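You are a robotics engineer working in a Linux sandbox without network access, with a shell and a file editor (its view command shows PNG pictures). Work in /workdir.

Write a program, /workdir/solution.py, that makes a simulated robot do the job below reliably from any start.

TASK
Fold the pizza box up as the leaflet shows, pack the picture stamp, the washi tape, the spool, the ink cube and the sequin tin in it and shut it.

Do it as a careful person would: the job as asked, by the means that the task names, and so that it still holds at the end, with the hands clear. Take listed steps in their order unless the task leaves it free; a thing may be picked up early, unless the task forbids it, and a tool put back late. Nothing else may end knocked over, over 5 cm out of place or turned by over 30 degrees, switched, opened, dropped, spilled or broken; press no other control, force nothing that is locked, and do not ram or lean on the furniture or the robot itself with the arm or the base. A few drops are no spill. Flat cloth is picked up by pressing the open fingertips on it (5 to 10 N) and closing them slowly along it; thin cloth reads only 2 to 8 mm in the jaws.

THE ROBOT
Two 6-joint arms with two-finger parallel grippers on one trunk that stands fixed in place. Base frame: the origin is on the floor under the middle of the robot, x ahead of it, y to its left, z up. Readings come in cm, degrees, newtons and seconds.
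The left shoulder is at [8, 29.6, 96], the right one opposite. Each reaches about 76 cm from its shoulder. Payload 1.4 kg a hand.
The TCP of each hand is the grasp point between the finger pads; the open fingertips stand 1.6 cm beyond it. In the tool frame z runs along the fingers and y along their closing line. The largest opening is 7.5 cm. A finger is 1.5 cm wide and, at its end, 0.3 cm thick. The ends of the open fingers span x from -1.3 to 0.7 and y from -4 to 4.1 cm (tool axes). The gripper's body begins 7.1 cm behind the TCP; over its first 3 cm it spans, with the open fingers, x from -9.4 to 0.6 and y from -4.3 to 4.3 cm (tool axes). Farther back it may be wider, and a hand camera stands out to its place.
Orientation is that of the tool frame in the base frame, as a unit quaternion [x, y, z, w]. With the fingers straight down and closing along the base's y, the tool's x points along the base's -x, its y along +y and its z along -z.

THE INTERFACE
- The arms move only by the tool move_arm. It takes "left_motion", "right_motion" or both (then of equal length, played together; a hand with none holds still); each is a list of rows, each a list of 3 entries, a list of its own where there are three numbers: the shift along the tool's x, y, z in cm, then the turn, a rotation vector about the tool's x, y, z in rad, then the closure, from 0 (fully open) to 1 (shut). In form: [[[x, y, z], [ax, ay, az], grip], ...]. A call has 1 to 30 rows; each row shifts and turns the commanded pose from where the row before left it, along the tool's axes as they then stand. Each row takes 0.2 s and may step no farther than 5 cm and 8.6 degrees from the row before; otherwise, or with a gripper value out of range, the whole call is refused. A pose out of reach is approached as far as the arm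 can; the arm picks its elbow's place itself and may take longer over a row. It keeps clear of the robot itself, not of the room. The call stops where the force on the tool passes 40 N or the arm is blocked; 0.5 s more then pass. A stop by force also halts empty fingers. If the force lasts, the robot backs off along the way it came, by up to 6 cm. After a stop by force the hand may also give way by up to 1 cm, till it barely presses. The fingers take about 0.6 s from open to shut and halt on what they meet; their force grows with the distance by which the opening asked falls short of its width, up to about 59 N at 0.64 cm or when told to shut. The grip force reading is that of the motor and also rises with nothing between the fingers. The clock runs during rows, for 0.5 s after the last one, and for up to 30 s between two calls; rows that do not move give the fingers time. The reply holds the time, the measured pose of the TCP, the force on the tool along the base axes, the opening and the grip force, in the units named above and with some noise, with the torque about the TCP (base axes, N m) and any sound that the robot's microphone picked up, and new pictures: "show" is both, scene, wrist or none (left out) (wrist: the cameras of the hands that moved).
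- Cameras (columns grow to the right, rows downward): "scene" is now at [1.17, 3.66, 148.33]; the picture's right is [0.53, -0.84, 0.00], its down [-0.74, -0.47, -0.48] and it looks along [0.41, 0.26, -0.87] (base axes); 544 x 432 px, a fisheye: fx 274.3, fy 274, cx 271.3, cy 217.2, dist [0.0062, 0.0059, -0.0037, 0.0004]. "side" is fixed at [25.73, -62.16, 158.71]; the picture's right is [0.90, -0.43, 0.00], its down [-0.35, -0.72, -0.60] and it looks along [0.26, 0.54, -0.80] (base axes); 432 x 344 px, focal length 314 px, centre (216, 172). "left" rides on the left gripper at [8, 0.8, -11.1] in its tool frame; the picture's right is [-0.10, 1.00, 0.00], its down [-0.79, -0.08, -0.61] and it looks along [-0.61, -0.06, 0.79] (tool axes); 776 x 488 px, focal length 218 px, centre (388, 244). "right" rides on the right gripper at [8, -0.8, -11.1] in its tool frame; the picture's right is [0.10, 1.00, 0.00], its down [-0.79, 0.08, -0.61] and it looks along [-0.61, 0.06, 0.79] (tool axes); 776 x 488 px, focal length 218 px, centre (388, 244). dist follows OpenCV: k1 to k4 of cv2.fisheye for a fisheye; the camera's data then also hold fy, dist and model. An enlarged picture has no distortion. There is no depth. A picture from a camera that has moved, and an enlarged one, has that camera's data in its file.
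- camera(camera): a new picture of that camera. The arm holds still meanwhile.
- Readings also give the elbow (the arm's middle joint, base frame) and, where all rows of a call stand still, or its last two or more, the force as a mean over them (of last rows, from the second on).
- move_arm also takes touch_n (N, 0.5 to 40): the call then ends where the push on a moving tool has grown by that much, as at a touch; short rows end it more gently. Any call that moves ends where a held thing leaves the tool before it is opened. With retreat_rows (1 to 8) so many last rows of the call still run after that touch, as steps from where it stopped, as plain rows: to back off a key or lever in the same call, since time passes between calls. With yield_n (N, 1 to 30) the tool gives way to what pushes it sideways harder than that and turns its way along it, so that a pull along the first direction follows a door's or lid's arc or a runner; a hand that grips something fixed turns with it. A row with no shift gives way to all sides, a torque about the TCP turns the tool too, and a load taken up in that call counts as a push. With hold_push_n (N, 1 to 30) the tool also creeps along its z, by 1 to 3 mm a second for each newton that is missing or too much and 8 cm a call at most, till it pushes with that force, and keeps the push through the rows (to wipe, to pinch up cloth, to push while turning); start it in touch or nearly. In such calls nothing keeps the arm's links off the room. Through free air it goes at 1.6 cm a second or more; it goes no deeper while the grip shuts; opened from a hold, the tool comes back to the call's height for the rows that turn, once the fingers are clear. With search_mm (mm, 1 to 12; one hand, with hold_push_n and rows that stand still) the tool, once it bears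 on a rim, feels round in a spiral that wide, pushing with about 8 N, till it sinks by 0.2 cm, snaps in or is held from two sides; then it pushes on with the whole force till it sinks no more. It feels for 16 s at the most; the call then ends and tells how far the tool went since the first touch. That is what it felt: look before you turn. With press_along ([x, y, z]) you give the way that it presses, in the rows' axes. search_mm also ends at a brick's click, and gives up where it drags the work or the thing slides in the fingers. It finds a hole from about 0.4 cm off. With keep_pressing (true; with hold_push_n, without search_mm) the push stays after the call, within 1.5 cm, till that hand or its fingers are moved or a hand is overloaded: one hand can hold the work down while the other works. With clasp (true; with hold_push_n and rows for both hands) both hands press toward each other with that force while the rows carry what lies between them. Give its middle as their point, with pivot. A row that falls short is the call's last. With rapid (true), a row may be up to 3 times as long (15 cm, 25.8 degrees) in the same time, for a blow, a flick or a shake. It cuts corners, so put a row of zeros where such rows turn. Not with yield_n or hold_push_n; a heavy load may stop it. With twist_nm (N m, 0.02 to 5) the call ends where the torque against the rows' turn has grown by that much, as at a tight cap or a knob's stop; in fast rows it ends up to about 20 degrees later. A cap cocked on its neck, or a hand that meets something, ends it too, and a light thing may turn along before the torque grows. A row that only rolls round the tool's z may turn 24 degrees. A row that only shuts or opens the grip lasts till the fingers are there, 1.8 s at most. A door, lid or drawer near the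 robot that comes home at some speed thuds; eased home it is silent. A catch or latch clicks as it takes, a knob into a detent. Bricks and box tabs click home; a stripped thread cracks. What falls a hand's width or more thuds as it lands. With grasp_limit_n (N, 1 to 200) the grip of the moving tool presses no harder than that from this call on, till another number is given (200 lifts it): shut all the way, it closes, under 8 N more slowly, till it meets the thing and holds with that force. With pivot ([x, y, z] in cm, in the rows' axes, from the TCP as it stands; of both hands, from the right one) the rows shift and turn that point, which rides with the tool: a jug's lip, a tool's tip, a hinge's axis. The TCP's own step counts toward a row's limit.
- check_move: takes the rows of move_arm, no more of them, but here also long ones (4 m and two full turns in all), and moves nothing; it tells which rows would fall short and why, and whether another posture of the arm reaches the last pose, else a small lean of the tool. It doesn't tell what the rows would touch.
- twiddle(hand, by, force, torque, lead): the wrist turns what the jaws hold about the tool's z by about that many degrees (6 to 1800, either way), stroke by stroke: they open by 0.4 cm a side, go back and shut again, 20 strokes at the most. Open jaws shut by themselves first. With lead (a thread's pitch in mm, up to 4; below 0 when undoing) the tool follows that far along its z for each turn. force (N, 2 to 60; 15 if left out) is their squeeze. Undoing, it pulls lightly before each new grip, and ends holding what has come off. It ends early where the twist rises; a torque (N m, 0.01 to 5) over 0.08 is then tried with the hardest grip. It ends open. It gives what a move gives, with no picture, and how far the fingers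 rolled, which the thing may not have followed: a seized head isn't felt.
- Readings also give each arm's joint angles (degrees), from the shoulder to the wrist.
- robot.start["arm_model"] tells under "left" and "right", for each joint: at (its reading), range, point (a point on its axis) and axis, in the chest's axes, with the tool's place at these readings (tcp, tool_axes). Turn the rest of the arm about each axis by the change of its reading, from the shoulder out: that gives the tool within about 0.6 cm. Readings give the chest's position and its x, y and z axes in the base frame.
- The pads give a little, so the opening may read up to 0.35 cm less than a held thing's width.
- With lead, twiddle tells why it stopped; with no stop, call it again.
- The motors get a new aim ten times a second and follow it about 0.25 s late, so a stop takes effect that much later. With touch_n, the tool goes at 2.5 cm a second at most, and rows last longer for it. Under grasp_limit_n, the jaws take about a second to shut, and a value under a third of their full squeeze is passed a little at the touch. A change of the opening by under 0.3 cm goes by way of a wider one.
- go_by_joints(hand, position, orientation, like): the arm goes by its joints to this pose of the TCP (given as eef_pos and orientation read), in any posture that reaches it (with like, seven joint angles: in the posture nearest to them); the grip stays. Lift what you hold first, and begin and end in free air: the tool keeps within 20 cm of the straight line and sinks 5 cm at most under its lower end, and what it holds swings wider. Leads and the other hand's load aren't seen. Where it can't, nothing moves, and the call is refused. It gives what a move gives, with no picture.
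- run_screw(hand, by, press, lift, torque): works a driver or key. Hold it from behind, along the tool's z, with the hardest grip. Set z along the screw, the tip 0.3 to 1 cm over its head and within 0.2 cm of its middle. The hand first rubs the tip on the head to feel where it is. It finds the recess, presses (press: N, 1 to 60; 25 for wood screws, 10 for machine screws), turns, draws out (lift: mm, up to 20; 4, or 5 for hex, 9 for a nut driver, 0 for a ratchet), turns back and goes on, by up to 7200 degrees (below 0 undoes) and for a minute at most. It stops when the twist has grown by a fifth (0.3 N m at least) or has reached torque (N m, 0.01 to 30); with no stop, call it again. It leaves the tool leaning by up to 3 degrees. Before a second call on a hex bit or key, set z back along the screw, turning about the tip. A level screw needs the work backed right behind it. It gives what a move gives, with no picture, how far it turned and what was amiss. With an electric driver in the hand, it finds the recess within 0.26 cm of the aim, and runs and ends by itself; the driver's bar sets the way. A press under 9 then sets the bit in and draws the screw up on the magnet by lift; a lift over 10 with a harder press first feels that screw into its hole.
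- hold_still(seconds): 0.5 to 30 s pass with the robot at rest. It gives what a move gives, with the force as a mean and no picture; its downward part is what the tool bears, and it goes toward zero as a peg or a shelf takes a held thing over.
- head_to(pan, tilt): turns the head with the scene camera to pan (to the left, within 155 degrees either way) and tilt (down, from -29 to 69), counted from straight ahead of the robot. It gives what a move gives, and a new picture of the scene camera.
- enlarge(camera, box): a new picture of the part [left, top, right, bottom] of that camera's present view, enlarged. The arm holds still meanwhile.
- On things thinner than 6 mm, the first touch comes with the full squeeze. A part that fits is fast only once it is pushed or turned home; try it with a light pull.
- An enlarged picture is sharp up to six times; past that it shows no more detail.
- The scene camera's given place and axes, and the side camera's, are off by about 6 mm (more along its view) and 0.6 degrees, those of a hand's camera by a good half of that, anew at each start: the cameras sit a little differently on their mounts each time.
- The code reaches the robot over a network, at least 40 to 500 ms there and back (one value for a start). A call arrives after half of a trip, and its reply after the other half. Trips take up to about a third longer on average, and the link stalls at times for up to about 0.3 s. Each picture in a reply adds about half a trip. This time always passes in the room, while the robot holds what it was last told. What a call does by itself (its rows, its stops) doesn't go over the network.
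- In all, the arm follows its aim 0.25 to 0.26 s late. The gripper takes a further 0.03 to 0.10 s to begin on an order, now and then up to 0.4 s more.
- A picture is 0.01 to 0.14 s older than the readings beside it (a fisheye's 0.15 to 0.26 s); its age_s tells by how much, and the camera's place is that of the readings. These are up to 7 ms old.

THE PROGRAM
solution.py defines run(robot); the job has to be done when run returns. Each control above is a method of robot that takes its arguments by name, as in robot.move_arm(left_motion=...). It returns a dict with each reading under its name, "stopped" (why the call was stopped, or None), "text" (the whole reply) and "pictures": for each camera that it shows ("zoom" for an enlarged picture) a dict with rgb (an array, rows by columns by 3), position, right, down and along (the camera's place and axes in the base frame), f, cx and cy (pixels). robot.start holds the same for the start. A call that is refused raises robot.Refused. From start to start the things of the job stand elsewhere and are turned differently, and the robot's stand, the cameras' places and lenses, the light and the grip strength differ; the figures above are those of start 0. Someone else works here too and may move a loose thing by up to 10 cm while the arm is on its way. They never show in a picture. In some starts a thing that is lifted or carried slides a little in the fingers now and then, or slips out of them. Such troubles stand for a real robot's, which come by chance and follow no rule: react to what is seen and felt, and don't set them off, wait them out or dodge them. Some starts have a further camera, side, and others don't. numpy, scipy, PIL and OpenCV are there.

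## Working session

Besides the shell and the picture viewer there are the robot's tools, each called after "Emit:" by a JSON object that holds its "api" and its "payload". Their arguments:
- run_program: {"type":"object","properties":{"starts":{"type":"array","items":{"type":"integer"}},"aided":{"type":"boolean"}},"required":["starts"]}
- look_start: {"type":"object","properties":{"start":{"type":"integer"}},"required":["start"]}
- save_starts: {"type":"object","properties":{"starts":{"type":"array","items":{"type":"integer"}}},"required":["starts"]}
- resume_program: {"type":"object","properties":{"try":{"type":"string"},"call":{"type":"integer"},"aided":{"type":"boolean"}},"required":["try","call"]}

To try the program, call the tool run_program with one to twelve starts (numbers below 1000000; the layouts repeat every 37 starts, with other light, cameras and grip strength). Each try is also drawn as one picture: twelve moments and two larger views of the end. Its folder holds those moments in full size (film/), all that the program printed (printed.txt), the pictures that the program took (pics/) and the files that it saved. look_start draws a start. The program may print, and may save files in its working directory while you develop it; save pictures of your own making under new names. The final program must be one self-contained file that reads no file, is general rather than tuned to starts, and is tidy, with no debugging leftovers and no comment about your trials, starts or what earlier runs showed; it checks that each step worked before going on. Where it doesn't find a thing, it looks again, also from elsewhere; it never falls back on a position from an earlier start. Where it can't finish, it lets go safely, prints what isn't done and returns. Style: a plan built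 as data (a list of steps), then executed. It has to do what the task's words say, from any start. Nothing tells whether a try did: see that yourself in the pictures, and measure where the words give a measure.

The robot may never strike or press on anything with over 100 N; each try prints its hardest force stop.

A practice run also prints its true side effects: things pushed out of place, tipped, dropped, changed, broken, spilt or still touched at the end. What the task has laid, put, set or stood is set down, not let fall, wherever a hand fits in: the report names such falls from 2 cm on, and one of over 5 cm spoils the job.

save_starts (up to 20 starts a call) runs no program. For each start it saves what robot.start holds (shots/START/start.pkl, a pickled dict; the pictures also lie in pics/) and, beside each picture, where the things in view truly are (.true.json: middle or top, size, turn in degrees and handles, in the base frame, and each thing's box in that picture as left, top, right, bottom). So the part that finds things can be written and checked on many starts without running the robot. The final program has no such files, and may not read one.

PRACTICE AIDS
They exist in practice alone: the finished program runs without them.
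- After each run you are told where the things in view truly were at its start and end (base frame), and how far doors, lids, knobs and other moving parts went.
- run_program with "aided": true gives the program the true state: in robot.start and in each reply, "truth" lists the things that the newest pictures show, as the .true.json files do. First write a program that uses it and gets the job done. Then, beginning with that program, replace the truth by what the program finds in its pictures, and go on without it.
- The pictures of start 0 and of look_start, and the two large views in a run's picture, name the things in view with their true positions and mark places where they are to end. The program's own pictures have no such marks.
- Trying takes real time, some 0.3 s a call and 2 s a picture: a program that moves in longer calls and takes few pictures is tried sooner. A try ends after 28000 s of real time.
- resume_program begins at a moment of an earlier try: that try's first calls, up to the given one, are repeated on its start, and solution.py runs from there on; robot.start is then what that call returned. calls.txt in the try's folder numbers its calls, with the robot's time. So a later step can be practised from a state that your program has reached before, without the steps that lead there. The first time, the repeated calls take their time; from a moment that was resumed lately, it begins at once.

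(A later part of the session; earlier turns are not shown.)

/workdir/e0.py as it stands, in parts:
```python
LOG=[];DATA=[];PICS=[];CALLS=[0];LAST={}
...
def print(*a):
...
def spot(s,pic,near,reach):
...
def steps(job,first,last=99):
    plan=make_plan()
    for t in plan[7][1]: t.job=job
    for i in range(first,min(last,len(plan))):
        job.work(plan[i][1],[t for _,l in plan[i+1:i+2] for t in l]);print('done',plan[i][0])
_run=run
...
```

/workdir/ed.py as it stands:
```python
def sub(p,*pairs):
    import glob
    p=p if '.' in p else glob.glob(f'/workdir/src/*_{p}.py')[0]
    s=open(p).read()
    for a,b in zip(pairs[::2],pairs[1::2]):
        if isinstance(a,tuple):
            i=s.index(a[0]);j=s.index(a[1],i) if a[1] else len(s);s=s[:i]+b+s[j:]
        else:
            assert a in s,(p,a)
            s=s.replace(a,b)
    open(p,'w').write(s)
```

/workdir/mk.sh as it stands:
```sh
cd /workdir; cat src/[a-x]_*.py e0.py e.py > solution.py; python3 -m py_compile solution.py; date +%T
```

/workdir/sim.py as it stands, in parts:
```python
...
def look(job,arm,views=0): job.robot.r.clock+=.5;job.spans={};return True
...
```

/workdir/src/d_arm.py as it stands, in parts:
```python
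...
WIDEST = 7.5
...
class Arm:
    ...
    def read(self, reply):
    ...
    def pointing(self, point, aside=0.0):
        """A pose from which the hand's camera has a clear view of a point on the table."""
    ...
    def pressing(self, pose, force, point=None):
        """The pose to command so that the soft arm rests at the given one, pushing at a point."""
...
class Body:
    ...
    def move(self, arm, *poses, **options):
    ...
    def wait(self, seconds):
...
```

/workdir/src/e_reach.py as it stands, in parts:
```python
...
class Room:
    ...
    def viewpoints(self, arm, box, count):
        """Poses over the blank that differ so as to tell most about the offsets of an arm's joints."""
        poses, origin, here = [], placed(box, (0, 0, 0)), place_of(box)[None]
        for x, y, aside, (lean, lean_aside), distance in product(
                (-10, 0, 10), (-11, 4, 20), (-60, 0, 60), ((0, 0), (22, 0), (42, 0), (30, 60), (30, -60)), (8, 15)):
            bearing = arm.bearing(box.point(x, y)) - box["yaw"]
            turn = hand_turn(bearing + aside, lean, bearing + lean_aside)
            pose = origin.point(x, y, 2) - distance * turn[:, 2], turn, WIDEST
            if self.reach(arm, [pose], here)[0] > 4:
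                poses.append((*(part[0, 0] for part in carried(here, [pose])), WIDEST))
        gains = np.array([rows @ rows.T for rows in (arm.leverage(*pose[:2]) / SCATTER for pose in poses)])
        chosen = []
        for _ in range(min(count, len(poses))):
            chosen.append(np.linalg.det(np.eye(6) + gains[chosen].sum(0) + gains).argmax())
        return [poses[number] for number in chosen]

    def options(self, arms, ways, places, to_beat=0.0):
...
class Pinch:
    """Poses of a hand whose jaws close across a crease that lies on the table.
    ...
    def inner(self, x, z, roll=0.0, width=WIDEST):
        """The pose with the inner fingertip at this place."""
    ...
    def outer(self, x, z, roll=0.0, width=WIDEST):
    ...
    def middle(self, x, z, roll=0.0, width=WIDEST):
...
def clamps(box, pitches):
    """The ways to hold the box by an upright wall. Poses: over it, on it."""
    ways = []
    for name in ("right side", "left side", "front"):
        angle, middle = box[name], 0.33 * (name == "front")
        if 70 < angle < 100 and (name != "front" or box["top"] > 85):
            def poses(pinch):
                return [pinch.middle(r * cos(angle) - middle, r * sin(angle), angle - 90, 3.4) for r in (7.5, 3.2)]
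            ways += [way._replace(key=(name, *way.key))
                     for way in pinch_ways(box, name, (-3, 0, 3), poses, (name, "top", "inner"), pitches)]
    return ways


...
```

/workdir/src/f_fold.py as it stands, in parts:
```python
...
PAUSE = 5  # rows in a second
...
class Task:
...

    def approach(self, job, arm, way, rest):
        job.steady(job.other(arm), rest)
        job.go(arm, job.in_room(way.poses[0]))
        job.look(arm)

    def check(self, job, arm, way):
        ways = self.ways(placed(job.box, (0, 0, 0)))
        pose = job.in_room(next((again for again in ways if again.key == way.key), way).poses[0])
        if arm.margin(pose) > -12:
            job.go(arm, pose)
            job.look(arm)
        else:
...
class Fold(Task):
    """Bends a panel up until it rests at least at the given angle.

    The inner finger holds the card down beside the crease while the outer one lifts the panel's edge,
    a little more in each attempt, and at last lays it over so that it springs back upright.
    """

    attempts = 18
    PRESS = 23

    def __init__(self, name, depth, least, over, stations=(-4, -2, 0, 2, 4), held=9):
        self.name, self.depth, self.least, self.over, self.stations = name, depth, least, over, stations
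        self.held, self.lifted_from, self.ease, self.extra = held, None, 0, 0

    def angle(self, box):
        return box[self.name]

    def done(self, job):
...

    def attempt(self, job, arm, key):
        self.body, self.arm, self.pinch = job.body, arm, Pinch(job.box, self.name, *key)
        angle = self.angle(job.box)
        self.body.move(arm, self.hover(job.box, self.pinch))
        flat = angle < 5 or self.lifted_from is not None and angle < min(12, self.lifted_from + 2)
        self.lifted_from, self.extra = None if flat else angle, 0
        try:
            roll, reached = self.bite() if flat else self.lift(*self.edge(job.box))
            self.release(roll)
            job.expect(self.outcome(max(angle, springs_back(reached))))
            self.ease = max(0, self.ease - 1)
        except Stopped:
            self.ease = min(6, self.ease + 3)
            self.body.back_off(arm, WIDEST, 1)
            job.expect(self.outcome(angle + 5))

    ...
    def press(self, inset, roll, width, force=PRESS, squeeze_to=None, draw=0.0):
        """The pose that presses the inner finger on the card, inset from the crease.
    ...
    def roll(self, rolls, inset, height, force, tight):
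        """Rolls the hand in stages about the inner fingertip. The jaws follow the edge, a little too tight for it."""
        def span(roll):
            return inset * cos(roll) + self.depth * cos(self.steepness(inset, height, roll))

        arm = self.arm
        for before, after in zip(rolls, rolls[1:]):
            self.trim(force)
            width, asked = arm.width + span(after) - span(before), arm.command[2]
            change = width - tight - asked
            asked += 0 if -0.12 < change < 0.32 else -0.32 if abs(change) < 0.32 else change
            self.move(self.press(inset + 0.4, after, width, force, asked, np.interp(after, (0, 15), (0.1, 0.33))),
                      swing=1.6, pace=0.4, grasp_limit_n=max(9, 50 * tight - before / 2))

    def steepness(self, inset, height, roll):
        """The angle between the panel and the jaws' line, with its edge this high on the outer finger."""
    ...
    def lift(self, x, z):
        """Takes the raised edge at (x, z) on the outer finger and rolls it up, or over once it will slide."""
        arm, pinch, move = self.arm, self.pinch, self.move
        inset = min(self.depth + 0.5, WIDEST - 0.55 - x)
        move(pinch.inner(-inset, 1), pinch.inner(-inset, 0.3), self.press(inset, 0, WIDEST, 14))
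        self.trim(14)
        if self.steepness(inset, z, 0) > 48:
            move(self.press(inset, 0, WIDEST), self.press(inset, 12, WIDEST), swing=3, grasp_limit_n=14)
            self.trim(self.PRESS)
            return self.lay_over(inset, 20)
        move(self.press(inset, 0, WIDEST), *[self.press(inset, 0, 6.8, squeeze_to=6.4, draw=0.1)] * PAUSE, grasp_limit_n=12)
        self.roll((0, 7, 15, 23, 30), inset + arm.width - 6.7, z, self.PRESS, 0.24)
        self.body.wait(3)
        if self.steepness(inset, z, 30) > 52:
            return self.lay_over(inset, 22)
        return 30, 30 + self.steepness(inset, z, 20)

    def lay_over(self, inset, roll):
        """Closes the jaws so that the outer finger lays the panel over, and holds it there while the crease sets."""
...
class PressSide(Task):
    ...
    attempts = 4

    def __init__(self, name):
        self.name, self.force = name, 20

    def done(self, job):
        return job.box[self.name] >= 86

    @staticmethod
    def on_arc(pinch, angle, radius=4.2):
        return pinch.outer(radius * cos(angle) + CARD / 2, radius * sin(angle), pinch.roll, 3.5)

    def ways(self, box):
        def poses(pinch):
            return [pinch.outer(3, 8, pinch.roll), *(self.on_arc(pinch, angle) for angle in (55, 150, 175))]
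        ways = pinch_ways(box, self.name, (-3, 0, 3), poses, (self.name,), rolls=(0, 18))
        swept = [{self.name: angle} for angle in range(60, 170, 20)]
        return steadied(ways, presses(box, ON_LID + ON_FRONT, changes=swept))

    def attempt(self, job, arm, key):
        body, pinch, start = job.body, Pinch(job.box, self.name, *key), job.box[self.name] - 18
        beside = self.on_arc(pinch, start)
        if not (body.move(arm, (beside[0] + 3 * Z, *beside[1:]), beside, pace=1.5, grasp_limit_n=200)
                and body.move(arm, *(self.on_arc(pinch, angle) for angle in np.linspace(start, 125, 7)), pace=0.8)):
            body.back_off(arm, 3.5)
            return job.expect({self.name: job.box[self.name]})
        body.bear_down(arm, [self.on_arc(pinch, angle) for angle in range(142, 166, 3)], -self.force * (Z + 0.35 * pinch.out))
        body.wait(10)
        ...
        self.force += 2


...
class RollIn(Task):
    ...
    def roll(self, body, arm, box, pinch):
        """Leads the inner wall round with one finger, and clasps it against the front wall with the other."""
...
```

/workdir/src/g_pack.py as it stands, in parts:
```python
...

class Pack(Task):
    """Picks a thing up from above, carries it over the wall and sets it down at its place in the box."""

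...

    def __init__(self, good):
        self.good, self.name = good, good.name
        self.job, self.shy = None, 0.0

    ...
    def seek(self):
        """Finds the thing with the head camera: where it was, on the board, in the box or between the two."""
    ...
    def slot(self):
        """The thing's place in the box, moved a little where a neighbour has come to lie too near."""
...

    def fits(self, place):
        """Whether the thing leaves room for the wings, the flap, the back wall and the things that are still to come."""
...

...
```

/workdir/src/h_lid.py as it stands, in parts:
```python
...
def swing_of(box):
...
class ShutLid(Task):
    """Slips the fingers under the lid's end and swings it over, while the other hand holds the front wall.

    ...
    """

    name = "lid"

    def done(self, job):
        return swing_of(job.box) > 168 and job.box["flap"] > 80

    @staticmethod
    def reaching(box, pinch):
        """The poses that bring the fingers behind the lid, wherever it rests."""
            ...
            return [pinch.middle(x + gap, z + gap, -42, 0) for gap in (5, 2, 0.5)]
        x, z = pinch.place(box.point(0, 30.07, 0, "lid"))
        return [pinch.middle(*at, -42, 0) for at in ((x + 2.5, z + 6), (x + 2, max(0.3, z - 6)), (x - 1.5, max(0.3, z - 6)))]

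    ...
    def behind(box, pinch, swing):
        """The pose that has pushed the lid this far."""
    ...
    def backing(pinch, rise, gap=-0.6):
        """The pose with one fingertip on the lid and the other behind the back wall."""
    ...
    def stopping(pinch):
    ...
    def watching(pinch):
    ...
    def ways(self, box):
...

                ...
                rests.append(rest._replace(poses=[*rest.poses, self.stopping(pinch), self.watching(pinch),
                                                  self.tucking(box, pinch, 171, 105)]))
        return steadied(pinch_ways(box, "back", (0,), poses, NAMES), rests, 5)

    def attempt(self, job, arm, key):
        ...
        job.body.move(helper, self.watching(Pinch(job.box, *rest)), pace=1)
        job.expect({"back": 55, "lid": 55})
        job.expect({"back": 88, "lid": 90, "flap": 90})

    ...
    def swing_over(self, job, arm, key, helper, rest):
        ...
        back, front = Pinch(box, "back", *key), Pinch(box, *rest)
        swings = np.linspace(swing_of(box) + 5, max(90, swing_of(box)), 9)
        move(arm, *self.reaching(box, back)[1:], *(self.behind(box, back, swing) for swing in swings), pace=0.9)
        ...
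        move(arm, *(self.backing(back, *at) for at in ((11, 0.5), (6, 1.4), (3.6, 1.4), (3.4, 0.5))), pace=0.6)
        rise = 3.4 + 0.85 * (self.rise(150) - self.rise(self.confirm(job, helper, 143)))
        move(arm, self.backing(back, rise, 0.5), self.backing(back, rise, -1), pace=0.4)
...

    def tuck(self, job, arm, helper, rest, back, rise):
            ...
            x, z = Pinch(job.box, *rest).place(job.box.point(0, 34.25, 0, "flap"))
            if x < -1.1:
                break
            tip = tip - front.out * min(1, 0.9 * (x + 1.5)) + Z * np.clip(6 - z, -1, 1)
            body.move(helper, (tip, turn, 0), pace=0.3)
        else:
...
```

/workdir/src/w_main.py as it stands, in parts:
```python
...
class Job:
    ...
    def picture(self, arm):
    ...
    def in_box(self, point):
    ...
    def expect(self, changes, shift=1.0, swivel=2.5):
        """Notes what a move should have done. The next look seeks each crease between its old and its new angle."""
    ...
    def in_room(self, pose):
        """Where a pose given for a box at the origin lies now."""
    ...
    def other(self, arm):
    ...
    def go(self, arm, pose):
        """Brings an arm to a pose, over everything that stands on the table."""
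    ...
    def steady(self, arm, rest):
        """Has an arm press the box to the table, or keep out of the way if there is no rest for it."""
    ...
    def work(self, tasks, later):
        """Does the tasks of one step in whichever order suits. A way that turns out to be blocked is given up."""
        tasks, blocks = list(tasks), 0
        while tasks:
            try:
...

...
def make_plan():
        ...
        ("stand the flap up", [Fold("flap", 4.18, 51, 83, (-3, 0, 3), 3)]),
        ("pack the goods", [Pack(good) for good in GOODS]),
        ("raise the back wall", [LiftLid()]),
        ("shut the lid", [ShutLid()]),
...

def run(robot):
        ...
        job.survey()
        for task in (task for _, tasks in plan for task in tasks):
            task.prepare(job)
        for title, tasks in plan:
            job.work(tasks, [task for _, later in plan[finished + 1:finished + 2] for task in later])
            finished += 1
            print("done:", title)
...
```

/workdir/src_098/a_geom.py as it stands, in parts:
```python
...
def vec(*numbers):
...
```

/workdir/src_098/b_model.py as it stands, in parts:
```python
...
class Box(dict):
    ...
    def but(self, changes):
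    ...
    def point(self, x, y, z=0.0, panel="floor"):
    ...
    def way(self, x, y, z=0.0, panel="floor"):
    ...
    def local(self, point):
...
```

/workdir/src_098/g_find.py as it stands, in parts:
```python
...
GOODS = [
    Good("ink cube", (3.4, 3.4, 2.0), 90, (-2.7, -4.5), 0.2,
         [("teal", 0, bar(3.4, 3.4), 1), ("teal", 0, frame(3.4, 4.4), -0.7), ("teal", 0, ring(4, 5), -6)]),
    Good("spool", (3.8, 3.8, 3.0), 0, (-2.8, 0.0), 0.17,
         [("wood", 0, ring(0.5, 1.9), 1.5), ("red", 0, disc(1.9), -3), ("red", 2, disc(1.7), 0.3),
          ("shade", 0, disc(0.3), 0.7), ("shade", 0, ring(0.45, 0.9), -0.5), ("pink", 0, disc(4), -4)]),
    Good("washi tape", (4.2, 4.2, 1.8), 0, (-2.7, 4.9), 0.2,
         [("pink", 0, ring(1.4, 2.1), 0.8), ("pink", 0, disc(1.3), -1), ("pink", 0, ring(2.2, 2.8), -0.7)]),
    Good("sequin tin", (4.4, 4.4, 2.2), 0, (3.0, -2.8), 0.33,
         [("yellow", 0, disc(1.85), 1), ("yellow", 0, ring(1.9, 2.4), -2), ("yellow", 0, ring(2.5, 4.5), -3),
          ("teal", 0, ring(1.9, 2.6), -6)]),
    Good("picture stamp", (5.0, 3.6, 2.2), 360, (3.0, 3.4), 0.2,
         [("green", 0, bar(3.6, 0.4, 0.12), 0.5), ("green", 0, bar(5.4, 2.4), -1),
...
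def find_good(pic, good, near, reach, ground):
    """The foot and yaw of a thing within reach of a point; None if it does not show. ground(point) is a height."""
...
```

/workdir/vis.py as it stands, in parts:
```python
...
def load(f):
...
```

```bash
cd /workdir && cp -r src src_099 && cat > p.py <<'E'
from ed import sub
sub('reach','(name != "front" or box["top"] > 85)','(name != "front" or box["top"] + box["inner"] > 150)')
sub('fold',
'''        job.go(arm, job.in_room(way.poses[0]))
        job.look(arm)

    def check''','''        job.go(arm, job.in_room(way.poses[0]))
        job.look(arm)
        if rest and not job.resting:
            job.steady(job.other(arm), rest)
            job.go(arm, job.in_room(way.poses[0]))

    def check''',
'''    attempts = 18
    PRESS = 23
''','''    attempts = 30
    PRESS = 23
    TIGHT = (0.24, 0.32, 0.4, 0.28, 0.36)  # one after the other while the edge slips off
''',
'''        self.held, self.lifted_from, self.ease, self.extra = held, None, 0, 0
''','''        self.held, self.lifted_from, self.slips, self.ease, self.extra = held, None, 0, 0, 0
''',
'''        self.lifted_from, self.extra = None if''','''        self.slips += self.lifted_from is not None and angle < self.lifted_from + 4
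        self.lifted_from, self.extra = None if''',
'''swing=1.6, pace=0.4, grasp''','''swing=1.1 if self.slips else 1.6, pace=0.4, grasp''',
('''        move(self.press(inset, 0, WIDEST), *[self.press(inset, 0, 6.8''','''        return 30, 30 +'''),
'''        tight = self.TIGHT[self.slips % len(self.TIGHT)]
        force = self.PRESS + 18 * (tight - self.TIGHT[0])
        move(self.press(inset, 0, WIDEST, force), *[self.press(inset, 0, 6.8, force, 6.4, 0.1)] * PAUSE,
             grasp_limit_n=min(18, 50 * tight))
        rolls = [roll for roll in (0, 7, 15, 23, 30) if roll + self.steepness(inset, z, roll) < (self.over or 180) + 5]
        self.roll(rolls, inset + arm.width - 6.7, z, force, tight)
        self.body.wait(3)
        if rolls[-1] < 30 or self.steepness(inset, z, 30) > 52:
            return self.lay_over(inset, 22)
''')
sub('find','(-2.7, -4.5)','(-3.0, -4.0)','(-2.8, 0.0)','(-2.6, 0.35)','(-2.7, 4.9)','(-2.9, 5.1)','(3.0, -2.8)','(3.0, -2.4)','(3.0, 3.4)','(3.1, 3.9)')
sub('pack','self.job, self.shy = None, 0.0','self.job, self.shy, self.checks = None, 0.0, 0',
('    def fits(self, place):',None),
'''    def leaves_room(self, place):
        """Whether the thing leaves room for those that are still to come."""
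        slots = [vec(*good.slot) for good in GOODS if good is not self.good and good.name not in self.job.packed]
        return all(np.linalg.norm(place - slot) > min(5.7, np.linalg.norm(slot - self.good.slot)) - 0.7 for slot in slots)

    def check(self, job, arm, way):
        """Looks whether the thing lies well, and whether those that were packed before still do."""
        for aside in (0, 50, -50):
            job.go(arm, arm.pointing(job.goods[self.name][0], aside))
            if job.in_box(job.goods[self.name][0]):
                job.look(arm)
            pic = job.picture(arm)
            if self.spot(pic, job.goods[self.name][0], 10):
                break
        else:
            self.seek()
        for good in GOODS:
            found = good.name in job.packed and find_good(pic, good, job.box.point(*job.packed[good.name]), 5, job.ground)
            if found:
                job.goods[good.name], job.packed[good.name] = found, job.box.local(found[0])[:2]
                if not fits(good, job.packed[good.name], 0.4):
                    del job.packed[good.name]
        self.checks += 1
        foot = job.goods[self.name][0]
        place = job.box.local(foot)[:2]
        if (fits(self.good, place) and self.leaves_room(place) or np.linalg.norm(place - self.slot()) < 0.5
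                or job.in_box(foot) and self.checks > 4):
            job.packed[self.name] = place
        if len(job.packed) == len(GOODS):
            job.room.goods_height = 1.3
''',
'''class Pack(Task):''','''def fits(good, place, margin=0.0):
    """Whether a thing at this place in the box leaves room for the wings, the flap and the back wall."""
    half = vec(*good.size[1::-1]) / 2 - margin
    return (place - half > (-6.5, -6.4)).all() and (place + half < (6.5, 7.9)).all()


class Pack(Task):''')
sub('main','''        tasks, blocks = list(tasks), 0
''','''        tasks, blocks = [task for task in tasks if not task.done(self)], 0
''',
'''    return [
        ("stand the sides up"''','''    packing = [Pack(good) for good in GOODS]
    return [
        ("stand the sides up"''',
'''        ("pack the goods", [Pack(good) for good in GOODS]),
''','''        ("pack the goods", packing),
        ("set right any that have shifted", packing),
''',
'''        for task in (task for _, tasks in plan for task in tasks):
''','''        for task in dict.fromkeys(task for _, tasks in plan for task in tasks):
''',
'''            job.work(tasks, [task for _, later in plan[finished + 1:finished + 2] for task in later])
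''','''            job.work(tasks, next((later for _, later in plan[finished:] if later is not tasks), []))
''')
sub('lid',
('''    @staticmethod
    def reaching''','''        x, z = pinch.place(box.point(0, 30.07, 0, "lid"))
        return [pinch'''),
'''    @staticmethod
    def sprung(box):
        """Whether the lid was bent over before and has sprung back."""
        return box["lid"] > 25

    @staticmethod
    def righting(box, pinch, back, gap=0.0):
        """The pose that has pushed the back wall this far by the foot of a bent lid."""
        x, z = pinch.place(box.but({"back": back}).point(0, 15.8, -0.2, "lid"))
        return pinch.inner(x + gap, z + gap, -30, 3.5)

    def reaching(self, box, pinch):
        """The poses that bring the fingers behind the lid, wherever it rests."""
        if self.sprung(box):
            return [self.righting(box, pinch, box["back"], gap) for gap in (6, 2, 0.5)]
        if swing_of(box) > 55:
            x, z = pinch.place(box.point(0, 26.5, 0, "lid"))
            return [pinch.middle(x + gap, z + gap, -42, 0) for gap in (5, 2, 0.5)]
''',
('''    def attempt(self, job, arm, key):
        helper, rest = job.other(arm), job.resting[1]''','''        try:
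            self.tuck'''),
'''    def approach(self, job, arm, way, rest):
        self.rest, helper = rest.key, job.other(arm)
        if not self.sprung(job.box):
            return super().approach(job, arm, way, rest)
        for hand, pose in ((helper, self.watching(Pinch(job.box, *rest.key))), (arm, job.in_room(way.poses[0]))):
            job.go(hand, pose)
            job.look(hand, views=[None])

    def attempt(self, job, arm, key):
        helper, rest = job.other(arm), self.rest
''',
'''    name = "lid"

''','''    name = "lid"
    attempts = 5

    def __init__(self):
        self.rest = None

''',
'''        job.expect({"back": 55, "lid": 55})
''','''        job.expect({"back": 55, "lid": 55, "flap": 65})
''',
('''        swings = np.linspace(swing_of(box) + 5''','''        rise = 3.4 + 0.85'''),
'''        if self.sprung(box):
            move(helper, front.outer(3, 4.3, -45, 2.3), self.stopping(front), pace=0.8)
            move(arm, *self.reaching(box, back)[1:],
                 *(self.righting(box, back, angle) for angle in np.linspace(box["back"], 90, 6)), pace=0.5)
        else:
            swings = np.linspace(swing_of(box) + 5, max(90, swing_of(box)), 9)
            move(arm, *self.reaching(box, back)[1:], *(self.behind(box, back, swing) for swing in swings), pace=0.9)
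            job.resting = None
            move(helper, *(front.outer(0.15, *pose) for pose in ((3.2, 0, 1.3), (3.6, -4, 3.4), (4.1, -32, 3.4))),
                 self.stopping(front), pace=0.4)
            move(arm, self.backing(back, 11, 0.5), self.backing(back, 6, 1.4), pace=0.6)
        if not move(arm, self.backing(back, 3.6, 1.4), self.backing(back, 3.4, 0.5), pace=0.6):
            raise Stopped
''',
'''            if x < -1.1:
                break
            tip = tip - front.out * min(1, 0.9 * (x + 1.5)) + Z * np.clip(6 - z, -1, 1)
''','''            if x < -1:
                break
            rise = min(6 - z, max(0, z + 2.2 - front.place(tip)[1]))
            tip = tip - front.out * min(1, 0.9 * (x + 1.6)) + Z * np.clip(rise, -1, 1)
''')
E
python3 p.py && cat > e.py <<'E'
_fa=Fold.attempt
def fa(s,job,arm,key): n=len(LOG);_fa(s,job,arm,key);print('V',s.name,s.slips%5,int(s.slips>0),arm.name,n,len(LOG))
Fold.attempt=fa
def main(robot): _run(robot)
E
cp e.py e_full.py; sed -i 's/for _,l in plan\[i+1:i+2\] for t in l\]/for _,l in plan[i+1:i+2] for t in l if l is not plan[i][1]]/' e0.py; sh mk.sh; python3 sim.py 8 14; python3 - <<'E'
# pressing: new against old
import pickle,glob,numpy as np
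R={}
for d in('src','src_098'):
    G={};exec(''.join(open(f).read() for f in sorted(glob.glob(d+'/[a-d]_*.py'))),G)
    a=G['Arm']('right',pickle.load(open('shots/0/start.pkl','rb')));p=(G['vec'](45,-10,74.5),G['hand_turn'](40,15,40),7)
    t,r,w=a.pressing(p,G['vec'](3,-5,-23),p[0]+(2,2,0));print((t-p[0]).round(3),G['unspin'](r@p[1].T).round(2))
E
cat rs.py
```

```text
03:13:15
14 cpu 51 clock 1340 bad 0 ||lc||||||||||
8 cpu 58 clock 1367 bad 0 ||lc|||rc||rc|||||
[-1.704 -3.038 -2.092] [-6.75  3.47 -1.22]
[-1.704 -3.038 -2.092] [-6.75  3.47 -1.22]
# python3 rs.py RUN LOOK 'code'  -> writes e.py resuming after that look
import sys,pickle,numpy as np
d=pickle.load(open(f'runs/{sys.argv[1]}/data.pkl','rb'))[int(sys.argv[2])]
d['both'][d['arm']]=d['error']
def pl(v):
    if isinstance(v,dict): return {k:pl(x) for k,x in v.items()}
    if isinstance(v,tuple): return tuple(map(pl,v))
    if isinstance(v,(np.ndarray,np.generic)): return np.round(v,5).tolist()
    return v
S={k:pl(d[k]) for k in('box','room','clicks','goods','mounts','both','commands','resting','n')}
open('e.py','w').write(f'def main(robot):\n    job=resumed(robot,{S})\n    job.goods={{k:(np.array(v[0]),v[1]) for k,v in job.goods.items()}}\n'+''.join('    '+l+'\n' for l in sys.argv[3].split('\n')))
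print('call',d['n'])
```

```bash
cd /workdir && sed -i "s/d\['both'\]\[d\['arm'\]\]=d\['error'\]/d['both'][d['arm']]=d['error']-d['model']/; s/'resting','n')/'resting','n','offsets')/" rs.py && cat >> e.py <<'E'
_cf=ShutLid.confirm;NC=[0]
def cf(job,helper,swing,**o):
    r=_cf(job,helper,swing,**o);NC[0]+=1
    if NC[0]==(0,2,3)[int(abs(job.robot.start['left_eef_pos'][0])*100)%3]: print('FORCED');raise Stopped
    return r
ShutLid.confirm=staticmethod(cf)
E
sh mk.sh; cat bs.sh
```

```text
03:14:25
for R in runs/$1_*; do echo ${R#runs/} $(grep -c done: $R/out.txt) stops $(grep -c '!!' $R/out.txt) $(grep -o ' t[0-9]* ' $R/out.txt|tail -1) $(grep -E "^stopped|Error|TROUBLE" $R/out.txt|cut -c1-90); done; python3 gs.py $1
```

Emit:
{"api": "run_program", "payload": {"starts": [16,17,9,10,34,35,21,22,24,25,26,27], "aided": true}}

```text
start 16: the program ran to its end; ended at 2252 s after 931 calls; force stops 0; side effects: none; picture: runs/100_start16/film.png
truly, at the start (base frame, cm): pizza box middle [46.9, -21.1, 74.1], turned 171.0 degrees; picture stamp middle [63.7, 13.4, 75.9], turned 170.0 degrees; pizza box inside top [46.9, -21.3, 74.3], turned 171.0 degrees; washi tape middle [61.4, 4.5, 75.7], turned 164.0 degrees; spool middle [55.6, 11.0, 76.3], turned 164.0 degrees; ink cube middle [58.0, 20.3, 75.8], turned 155.0 degrees; sequin tin middle [66.3, 22.3, 75.9], turned 164.0 degrees; pizza box right front ear middle [38.2, -8.3, 74.1], turned to -0.0 degrees (shut 90.0, open 0.0); pizza box right side middle [36.3, -19.4, 74.1], turned to -0.0 degrees (shut 90.0, open 0.0); pizza box front wall middle [48.7, -10.1, 74.1], turned to -0.0 degrees (shut 90.0, open 0.0); pizza box wall top middle [49.2, -7.2, 74.1], turned to -0.0 degrees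 (shut 90.0, open 0.0); pizza box inner wall middle [49.7, -4.4, 74.1], turned to -0.0 degrees (shut 90.0, open 0.0); pizza box right back ear middle [34.5, -30.4, 74.1], turned to 0.0 degrees (shut 90.0, open 0.0); pizza box back wall middle [45.0, -32.2, 74.1], turned to -0.0 degrees (shut 90.0, open 0.0); pizza box left front ear middle [59.3, -11.8, 74.1], turned to -0.0 degrees (shut 90.0, open 0.0); pizza box left side middle [57.5, -22.9, 74.1], turned to -0.0 degrees (shut 90.0, open 0.0)
truly, at the end (base frame, cm): pizza box middle [43.2, -3.4, 74.1], turned -167.0 degrees; picture stamp middle [41.0, -7.3, 75.4], turned 104.0 degrees; pizza box inside top [43.3, -3.6, 74.3], turned -167.0 degrees; washi tape middle [47.2, -7.5, 75.2], turned 97.0 degrees; spool middle [45.9, -2.9, 75.8], turned 98.0 degrees; ink cube middle [45.1, 1.2, 75.3], turned 104.0 degrees; sequin tin middle [39.6, -0.7, 75.4], turned 83.0 degrees; pizza box right back ear middle [40.0, -12.8, 76.7], turned to 89.7 degrees (shut 90.0, open 0.0); pizza box back wall middle [45.3, -11.9, 76.7], turned to 87.5 degrees (shut 90.0, open 0.0); pizza box wall top middle [41.3, 4.7, 79.3], turned to 87.2 degrees (shut 90.0, open 0.0); pizza box right lid wing middle [35.8, -5.6, 77.3], turned to 89.1 degrees (shut 90.0, open 0.0); pizza box front wall middle [41.2, 5.0, 76.7], turned to 89.5 degrees (shut 90.0, open 0.0); pizza box right side middle [35.3, -5.3, 76.7], turned to 89.4 degrees (shut 90.0, open 0.0); pizza box left back ear middle [50.3, -10.3, 76.7], turned to 89.4 degrees (shut 90.0, open 0.0); pizza box left front ear middle [46.4, 5.9, 76.7], turned to 89.6 degrees (shut 90.0, open 0.0); pizza box inner wall middle [41.4, 4.4, 76.8], turned to 93.3 degrees (shut 90.0, open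 0.0)
truly, parts that move: pizza box right front ear turns from 90 (shut) to 0 (open) degrees: -0 at the start, -32 to 157.2 on the way, 89.6 at the end; pizza box right side turns from 90 (shut) to 0 (open) degrees: -0 at the start, -0.3 to 149.4 on the way, 89.4 at the end; pizza box front wall turns from 90 (shut) to 0 (open) degrees: -0 at the start, -5.6 to 90.5 on the way, 89.5 at the end; pizza box wall top turns from 90 (shut) to 0 (open) degrees: -0 at the start, -0.1 to 97.4 on the way, 87.2 at the end; pizza box inner wall turns from 90 (shut) to 0 (open) degrees: -0 at the start, -0.1 to 99.7 on the way, 93.3 at the end; pizza box right back ear turns from 90 (shut) to 0 (open) degrees: 0 at the start, -32.5 to 161.6 on the way, 89.7 at the end; pizza box back wall turns from 90 (shut) to 0 (open) degrees: -0 at the start, -0.7 to 90.5 on the way, 87.5 at the end; pizza box left front ear turns from 90 (shut) to 0 (open) degrees: -0 at the start, -29.5 to 157.1 on the way, 89.6 at the end

start 17: the program ran to its end; ended at 1749 s after 791 calls; force stops 0; side effects: none; picture: runs/100_start17/film.png
truly, at the start (base frame, cm): pizza box middle [53.1, -22.4, 74.1], turned 177.0 degrees; picture stamp middle [53.8, 19.3, 75.9], turned -154.0 degrees; pizza box inside top [53.1, -22.6, 74.3], turned 177.0 degrees; washi tape middle [57.1, 10.7, 75.7], turned -160.0 degrees; spool middle [48.6, 12.5, 76.3], turned -160.0 degrees; ink cube middle [45.2, 21.5, 75.8], turned -169.0 degrees; sequin tin middle [50.7, 28.0, 75.9], turned -160.0 degrees; pizza box right front ear middle [43.0, -10.7, 74.1], turned to -0.0 degrees (shut 90.0, open 0.0); pizza box right side middle [42.4, -21.9, 74.1], turned to -0.0 degrees (shut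 90.0, open 0.0); pizza box wall top middle [53.8, -8.3, 74.1], turned to -0.0 degrees (shut 90.0, open 0.0); pizza box inner wall middle [53.9, -5.5, 74.1], turned to -0.0 degrees (shut 90.0, open 0.0); pizza box front wall middle [53.6, -11.2, 74.1], turned to -0.0 degrees (shut 90.0, open 0.0); pizza box right back ear middle [42.0, -33.1, 74.1], turned to 0.0 degrees (shut 90.0, open 0.0); goods board middle [50.6, 18.2, 74.4], turned -160.0 degrees; pizza box back wall middle [52.6, -33.6, 74.1], turned to -0.0 degrees (shut 90.0, open 0.0); pizza box left front ear middle [64.3, -11.7, 74.1], turned to -0.0 degrees (shut 90.0, open 0.0)
truly, at the end (base frame, cm): pizza box middle [41.7, -4.2, 74.1], turned 179.0 degrees; picture stamp middle [38.3, -7.2, 75.4], turned 89.0 degrees; pizza box inside top [41.7, -4.4, 74.3], turned 179.0 degrees; washi tape middle [44.5, -9.8, 75.2], turned 159.0 degrees; spool middle [44.3, -4.9, 75.8], turned -148.0 degrees; ink cube middle [44.7, -0.2, 75.3], turned 89.0 degrees; sequin tin middle [38.5, -1.4, 75.4], turned 108.0 degrees; pizza box right back ear middle [36.2, -12.4, 76.7], turned to 89.5 degrees (shut 90.0, open 0.0); pizza box back wall middle [41.5, -13.0, 76.7], turned to 87.6 degrees (shut 90.0, open 0.0); pizza box left back ear middle [46.9, -12.7, 76.7], turned to 89.5 degrees (shut 90.0, open 0.0); goods board middle [50.7, 19.7, 74.4], turned -161.0 degrees; pizza box lid middle [41.7, -4.9, 79.1], turned to 93.5 degrees (shut 90.0, open 0.0); pizza box right lid wing middle [34.0, -4.5, 77.1], turned to 89.9 degrees (shut 90.0, open 0.0); pizza box right side middle [33.6, -4.0, 76.7], turned to 89.4 degrees (shut 90.0, open 0.0); pizza box wall top middle [41.9, 4.1, 79.3], turned to 87.8 degrees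 (shut 90.0, open 0.0); pizza box right front ear middle [36.7, 4.2, 76.7], turned to 89.6 degrees (shut 90.0, open 0.0)
truly, parts that move: pizza box right front ear turns from 90 (shut) to 0 (open) degrees: -0 at the start, -66 to 156.1 on the way, 89.6 at the end; pizza box right side turns from 90 (shut) to 0 (open) degrees: -0 at the start, -0 to 159 on the way, 89.4 at the end; pizza box wall top turns from 90 (shut) to 0 (open) degrees: -0 at the start, -0.2 to 97.2 on the way, 87.8 at the end; pizza box inner wall turns from 90 (shut) to 0 (open) degrees: -0 at the start, -0.1 to 109.5 on the way, 92.6 at the end; pizza box front wall turns from 90 (shut) to 0 (open) degrees: -0 at the start, -4.6 to 90.5 on the way, 89.5 at the end; pizza box right back ear turns from 90 (shut) to 0 (open) degrees: 0 at the start, -66.4 to 162.9 on the way, 89.5 at the end; pizza box back wall turns from 90 (shut) to 0 (open) degrees: -0 at the start, -0.7 to 90.6 on the way, 87.6 at the end; pizza box left front ear turns from 90 (shut) to 0 (open) degrees: -0 at the start, -53.1 to 150.5 on the way, 89.6 at the end

start 9: the program ran to its end; ended at 2007 s after 854 calls; force stops 2, the hardest at 40 N; side effects: none; picture: runs/100_start9/film.png
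truly, at the start (base frame, cm): pizza box middle [45.2, -19.1, 74.1], turned 172.0 degrees; picture stamp middle [51.9, 18.2, 75.9], turned 163.0 degrees; pizza box inside top [45.2, -19.2, 74.3], turned 172.0 degrees; washi tape middle [48.5, 9.7, 75.7], turned 157.0 degrees; spool middle [43.5, 16.8, 76.3], turned 157.0 degrees; ink cube middle [47.1, 25.7, 75.8], turned 148.0 degrees; sequin tin middle [55.6, 26.7, 75.9], turned 157.0 degrees; pizza box right front ear middle [36.2, -6.4, 74.1], turned to -0.0 degrees (shut 90.0, open 0.0); pizza box right side middle [34.6, -17.5, 74.1], turned to -0.0 degrees (shut 90.0, open 0.0); pizza box front wall middle [46.8, -7.9, 74.1], turned to -0.0 degrees (shut 90.0, open 0.0); pizza box wall top middle [47.2, -5.1, 74.1], turned to -0.0 degrees (shut 90.0, open 0.0); pizza box inner wall middle [47.6, -2.3, 74.1], turned to -0.0 degrees (shut 90.0, open 0.0); pizza box right back ear middle [33.0, -28.6, 74.1], turned to 0.0 degrees (shut 90.0, open 0.0); pizza box back wall middle [43.6, -30.2, 74.1], turned to -0.0 degrees (shut 90.0, open 0.0); pizza box left front ear middle [57.4, -9.5, 74.1], turned to -0.0 degrees (shut 90.0, open 0.0); pizza box left side middle [55.8, -20.6, 74.1], turned to -0.0 degrees (shut 90.0, open 0.0)
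truly, at the end (base frame, cm): pizza box middle [48.0, -4.9, 74.1], turned 178.0 degrees; picture stamp middle [44.8, -8.6, 75.4], turned 87.0 degrees; pizza box inside top [48.0, -5.1, 74.3], turned 178.0 degrees; washi tape middle [50.9, -10.9, 75.2], turned -167.0 degrees; spool middle [50.8, -5.5, 75.8], turned -162.0 degrees; ink cube middle [51.3, -1.6, 75.3], turned 87.0 degrees; sequin tin middle [45.2, -2.2, 75.4], turned 93.0 degrees; pizza box right back ear middle [42.4, -13.1, 76.7], turned to 89.5 degrees (shut 90.0, open 0.0); pizza box back wall middle [47.7, -13.7, 76.7], turned to 87.7 degrees (shut 90.0, open 0.0); goods board middle [48.8, 19.5, 74.4], turned 157.0 degrees; pizza box left back ear middle [53.0, -13.5, 76.7], turned to 89.5 degrees (shut 90.0, open 0.0); pizza box right lid wing middle [40.3, -5.1, 76.9], turned to 89.7 degrees (shut 90.0, open 0.0); pizza box right side middle [39.8, -4.6, 76.7], turned to 89.7 degrees (shut 90.0, open 0.0); pizza box lid middle [48.0, -5.6, 78.9], turned to 94.6 degrees (shut 90.0, open 0.0)
truly, parts that move: pizza box right front ear turns from 90 (shut) to 0 (open) degrees: -0 at the start, -34.9 to 156.1 on the way, 89.6 at the end; pizza box right side turns from 90 (shut) to 0 (open) degrees: -0 at the start, -5.8 to 150.1 on the way, 89.7 at the end; pizza box front wall turns from 90 (shut) to 0 (open) degrees: -0 at the start, -6 to 90.5 on the way, 89.5 at the end; pizza box wall top turns from 90 (shut) to 0 (open) degrees: -0 at the start, -1.4 to 97.1 on the way, 83.1 at the end; pizza box inner wall turns from 90 (shut) to 0 (open) degrees: -0 at the start, -0.2 to 109.6 on the way, 96.1 at the end; pizza box right back ear turns from 90 (shut) to 0 (open) degrees: 0 at the start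, -35.3 to 162 on the way, 89.5 at the end; pizza box back wall turns from 90 (shut) to 0 (open) degrees: -0 at the start, -1.9 to 90.5 on the way, 87.7 at the end; pizza box left front ear turns from 90 (shut) to 0 (open) degrees: -0 at the start, -34.8 to 149.8 on the way, 89.6 at the end

start 10: the program ran to its end; ended at 1894 s after 863 calls; force stops 0; side effects: none; picture: runs/100_start10/film.png
truly, at the start (base frame, cm): pizza box middle [50.9, -28.9, 74.1], turned 172.0 degrees; picture stamp middle [54.2, 4.0, 75.9], turned 106.0 degrees; pizza box inside top [50.8, -29.1, 74.3], turned 172.0 degrees; washi tape middle [45.2, 2.1, 75.7], turned 100.0 degrees; spool middle [48.4, 10.2, 76.3], turned 100.0 degrees; ink cube middle [57.8, 12.1, 75.8], turned 91.0 degrees; sequin tin middle [63.3, 5.6, 75.9], turned 100.0 degrees; goods board middle [53.6, 7.3, 74.4], turned 100.0 degrees; pizza box right front ear middle [41.8, -16.3, 74.1], turned to -0.0 degrees (shut 90.0, open 0.0); pizza box right side middle [40.3, -27.5, 74.1], turned to -0.0 degrees (shut 90.0, open 0.0); pizza box front wall middle [52.4, -17.8, 74.1], turned to -0.0 degrees (shut 90.0, open 0.0); pizza box wall top middle [52.8, -15.0, 74.1], turned to -0.0 degrees (shut 90.0, open 0.0); pizza box inner wall middle [53.2, -12.1, 74.1], turned to -0.0 degrees (shut 90.0, open 0.0); pizza box right back ear middle [38.7, -38.5, 74.1], turned to 0.0 degrees (shut 90.0, open 0.0); pizza box back wall middle [49.3, -40.1, 74.1], turned to -0.0 degrees (shut 90.0, open 0.0); pizza box left front ear middle [63.0, -19.3, 74.1], turned to -0.0 degrees (shut 90.0, open 0.0)
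truly, at the end (base frame, cm): pizza box middle [44.5, -11.9, 74.1], turned -168.0 degrees; picture stamp middle [42.1, -16.3, 75.4], turned 102.0 degrees; pizza box inside top [44.5, -12.0, 74.3], turned -168.0 degrees; washi tape middle [48.5, -16.8, 75.2], turned 152.0 degrees; spool middle [47.1, -12.0, 75.8], turned 22.0 degrees; ink cube middle [46.7, -7.3, 75.3], turned 12.0 degrees; sequin tin middle [41.4, -10.0, 75.4], turned 108.0 degrees; pizza box right back ear middle [41.0, -21.1, 76.7], turned to 89.5 degrees (shut 90.0, open 0.0); pizza box back wall middle [46.3, -20.5, 76.7], turned to 87.7 degrees (shut 90.0, open 0.0); pizza box right lid wing middle [37.3, -13.9, 76.9], turned to 96.9 degrees (shut 90.0, open 0.0); pizza box right side middle [36.5, -13.6, 76.7], turned to 89.9 degrees (shut 90.0, open 0.0); pizza box left back ear middle [51.4, -19.0, 76.7], turned to 89.5 degrees (shut 90.0, open 0.0); pizza box lid middle [44.6, -12.6, 78.9], turned to 94.6 degrees (shut 90.0, open 0.0); pizza box left lid wing middle [52.1, -10.7, 76.9], turned to 90.0 degrees (shut 90.0, open 0.0); pizza box right front ear middle [37.7, -4.8, 76.7], turned to 89.6 degrees (shut 90.0, open 0.0); pizza box left side middle [52.5, -10.2, 76.7], turned to 90.1 degrees (shut 90.0, open 0.0)
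truly, parts that move: pizza box right front ear turns from 90 (shut) to 0 (open) degrees: -0 at the start, -34.6 to 156.2 on the way, 89.6 at the end; pizza box right side turns from 90 (shut) to 0 (open) degrees: -0 at the start, -3.8 to 150 on the way, 89.9 at the end; pizza box front wall turns from 90 (shut) to 0 (open) degrees: -0 at the start, -1.8 to 90.5 on the way, 89.5 at the end; pizza box wall top turns from 90 (shut) to 0 (open) degrees: -0 at the start, -2.6 to 89.3 on the way, 85.1 at the end; pizza box inner wall turns from 90 (shut) to 0 (open) degrees: -0 at the start, -0.1 to 109.6 on the way, 95.4 at the end; pizza box right back ear turns from 90 (shut) to 0 (open) degrees: 0 at the start, -35.1 to 162.2 on the way, 89.5 at the end; pizza box back wall turns from 90 (shut) to 0 (open) degrees: -0 at the start, -0.8 to 90.5 on the way, 87.7 at the end; pizza box left front ear turns from 90 (shut) to 0 (open) degrees: -0 at the start, -42.2 to 154.5 on the way, 89.6 at the end

start 34: the program ran to its end; ended at 1391 s after 700 calls; force stops 0; side effects: none; picture: runs/100_start34/film.png
truly, at the start (base frame, cm): pizza box middle [36.9, -29.0, 74.1], turned -170.0 degrees; picture stamp middle [34.0, 11.2, 75.9], turned -19.0 degrees; pizza box inside top [37.0, -29.2, 74.3], turned -170.0 degrees; washi tape middle [37.7, 19.7, 75.7], turned -25.0 degrees; spool middle [42.5, 12.4, 76.3], turned -25.0 degrees; ink cube middle [38.7, 3.6, 75.8], turned -34.0 degrees; sequin tin middle [30.2, 2.9, 75.9], turned -25.0 degrees; pizza box wall top middle [34.6, -15.1, 74.1], turned to -0.0 degrees (shut 90.0, open 0.0); pizza box inner wall middle [34.1, -12.3, 74.1], turned to -0.0 degrees (shut 90.0, open 0.0);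 pizza box right front ear middle [24.5, -19.7, 74.1], turned to -0.0 degrees (shut 90.0, open 0.0); pizza box front wall middle [35.1, -18.0, 74.1], turned to -0.0 degrees (shut 90.0, open 0.0); pizza box right side middle [26.4, -30.8, 74.1], turned to -0.0 degrees (shut 90.0, open 0.0); pizza box left front ear middle [45.6, -16.2, 74.1], turned to -0.0 degrees (shut 90.0, open 0.0); pizza box left side middle [47.5, -27.2, 74.1], turned to -0.0 degrees (shut 90.0, open 0.0); goods board middle [37.1, 9.8, 74.4], turned -25.0 degrees; pizza box right back ear middle [28.3, -41.8, 74.1], turned to 0.0 degrees (shut 90.0, open 0.0)
truly, at the end (base frame, cm): pizza box middle [31.9, -19.2, 74.1], turned -171.0 degrees; picture stamp middle [34.6, 11.7, 75.9], turned -19.0 degrees; pizza box inside top [31.9, -19.4, 74.3], turned -171.0 degrees; washi tape middle [29.7, -21.7, 76.4], turned -42.0 degrees; spool middle [34.9, -18.4, 75.8], turned 108.0 degrees; ink cube middle [34.2, -14.8, 75.3], turned 9.0 degrees; sequin tin middle [28.0, -17.4, 75.4], turned -10.0 degrees; pizza box right lid wing middle [27.9, -42.4, 76.1], turned to 93.3 degrees (shut 90.0, open 0.0); pizza box lid flap middle [36.7, -49.8, 76.0], turned to 62.5 degrees (shut 90.0, open 0.0); pizza box lid middle [35.3, -40.8, 74.2], turned to -0.0 degrees (shut 90.0, open 0.0); pizza box left lid wing middle [42.9, -40.0, 76.1], turned to 93.4 degrees (shut 90.0, open 0.0); pizza box right back ear middle [27.9, -28.2, 76.7], turned to 91.6 degrees (shut 90.0, open 0.0); pizza box back wall middle [33.6, -30.3, 74.2], turned to 0.0 degrees (shut 90.0, open 0.0); pizza box left back ear middle [38.4, -26.5, 76.7], turned to 91.6 degrees (shut 90.0, open 0.0); pizza box right side middle [23.8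, -20.5, 76.7], turned to 89.7 degrees (shut 90.0, open 0.0); pizza box left side middle [39.9, -17.9, 76.7], turned to 89.7 degrees (shut 90.0, open 0.0)
truly, parts that move: pizza box wall top turns from 90 (shut) to 0 (open) degrees: -0 at the start, -0.4 to 97.1 on the way, 86.9 at the end; pizza box inner wall turns from 90 (shut) to 0 (open) degrees: -0 at the start, -0.1 to 109 on the way, 92.2 at the end; pizza box right front ear turns from 90 (shut) to 0 (open) degrees: -0 at the start, -40 to 156.3 on the way, 89.6 at the end; pizza box front wall turns from 90 (shut) to 0 (open) degrees: -0 at the start, -2.9 to 90.5 on the way, 89.4 at the end; pizza box right side turns from 90 (shut) to 0 (open) degrees: -0 at the start, -0 to 151.3 on the way, 89.7 at the end; pizza box left front ear turns from 90 (shut) to 0 (open) degrees: -0 at the start, -36.1 to 156.2 on the way, 89.6 at the end; pizza box left side turns from 90 (shut) to 0 (open) degrees: -0 at the start, -0 to 150.5 on the way, 89.7 at the end; pizza box right back ear turns from 90 (shut) to 0 (open) degrees: 0 at the start, -40.4 to 162.5 on the way, 91.6 at the end

start 35: the program ran to its end; ended at 1799 s after 814 calls; force stops 1, the hardest at 40 N; side effects: none; picture: runs/100_start35/film.png
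truly, at the start (base frame, cm): pizza box middle [33.0, -30.9, 74.1], turned -172.0 degrees; picture stamp middle [43.1, 7.2, 75.9], turned -79.0 degrees; pizza box inside top [33.0, -31.1, 74.3], turned -172.0 degrees; washi tape middle [52.2, 8.3, 75.7], turned -85.0 degrees; spool middle [48.3, 0.5, 76.3], turned -85.0 degrees; ink cube middle [38.8, -0.6, 75.8], turned -94.0 degrees; sequin tin middle [33.9, 6.4, 75.9], turned -85.0 degrees; pizza box front wall middle [31.4, -19.8, 74.1], turned to -0.0 degrees (shut 90.0, open 0.0); pizza box wall top middle [31.0, -17.0, 74.1], turned to -0.0 degrees (shut 90.0, open 0.0); pizza box inner wall middle [30.6, -14.1, 74.1], turned to -0.0 degrees (shut 90.0, open 0.0); pizza box left front ear middle [42.0, -18.3, 74.1], turned to -0.0 degrees (shut 90.0, open 0.0); goods board middle [43.4, 3.8, 74.4], turned -85.0 degrees; pizza box right front ear middle [20.8, -21.3, 74.1], turned to -0.0 degrees (shut 90.0, open 0.0); pizza box left side middle [43.6, -29.4, 74.1], turned to -0.0 degrees (shut 90.0, open 0.0); pizza box right side middle [22.4, -32.4, 74.1], turned to -0.0 degrees (shut 90.0, open 0.0); pizza box back wall middle [34.6, -42.1, 74.1], turned to -0.0 degrees (shut 90.0, open 0.0)
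truly, at the end (base frame, cm): pizza box middle [40.4, -15.6, 74.1], turned -172.0 degrees; picture stamp middle [37.9, -20.0, 75.4], turned 96.0 degrees; pizza box inside top [40.4, -15.8, 74.3], turned -172.0 degrees; washi tape middle [43.9, -19.8, 75.2], turned 147.0 degrees; spool middle [43.2, -15.6, 75.8], turned -17.0 degrees; ink cube middle [42.7, -10.3, 75.3], turned -81.0 degrees; sequin tin middle [37.1, -13.1, 75.4], turned -47.0 degrees; pizza box right back ear middle [36.3, -24.6, 76.7], turned to 89.5 degrees (shut 90.0, open 0.0); pizza box back wall middle [41.6, -24.3, 76.7], turned to 87.7 degrees (shut 90.0, open 0.0); pizza box left back ear middle [46.8, -23.2, 76.7], turned to 89.7 degrees (shut 90.0, open 0.0); pizza box right lid wing middle [33.0, -17.1, 77.0], turned to 96.3 degrees (shut 90.0, open 0.0); pizza box right side middle [32.3, -16.8, 76.7], turned to 89.5 degrees (shut 90.0, open 0.0); pizza box lid middle [40.5, -16.3, 79.0], turned to 94.0 degrees (shut 90.0, open 0.0); pizza box left lid wing middle [48.1, -15.0, 77.0], turned to 88.0 degrees (shut 90.0, open 0.0); purple t-shirt middle [60.2, 56.0, 76.0], its own corners (two of the hem, then the upper outer ends) [[55.5, 48.4, 74.2], [57.8, 58.5, 74.1], [53.8, 58.7, 74.1], [68.9, 45.1, 74.1]], the middle of its top edge [65.9, 61.3, 74.2], 28% lying open; pizza box left side middle [48.5, -14.5, 76.7], turned to 89.6 degrees (shut 90.0, open 0.0)
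truly, parts that move: pizza box front wall turns from 90 (shut) to 0 (open) degrees: -0 at the start, -2.8 to 90.5 on the way, 89.5 at the end; pizza box wall top turns from 90 (shut) to 0 (open) degrees: -0 at the start, -0.3 to 97.2 on the way, 88 at the end; pizza box inner wall turns from 90 (shut) to 0 (open) degrees: -0 at the start, -0.1 to 101.4 on the way, 92.5 at the end; pizza box left front ear turns from 90 (shut) to 0 (open) degrees: -0 at the start, -33 to 147.2 on the way, 89.6 at the end; pizza box right front ear turns from 90 (shut) to 0 (open) degrees: -0 at the start, -29.5 to 156.3 on the way, 89.6 at the end; pizza box left side turns from 90 (shut) to 0 (open) degrees: -0 at the start, -0 to 149.7 on the way, 89.6 at the end; pizza box right side turns from 90 (shut) to 0 (open) degrees: -0 at the start, -0 to 148.7 on the way, 89.5 at the end; pizza box back wall turns from 90 (shut) to 0 (open) degrees: -0 at the start, -0.6 to 90.5 on the way, 87.7 at the end

start 21: the program ran to its end; ended at 1619 s after 760 calls; force stops 1, the hardest at 40 N; side effects: none; picture: runs/100_start21/film.png
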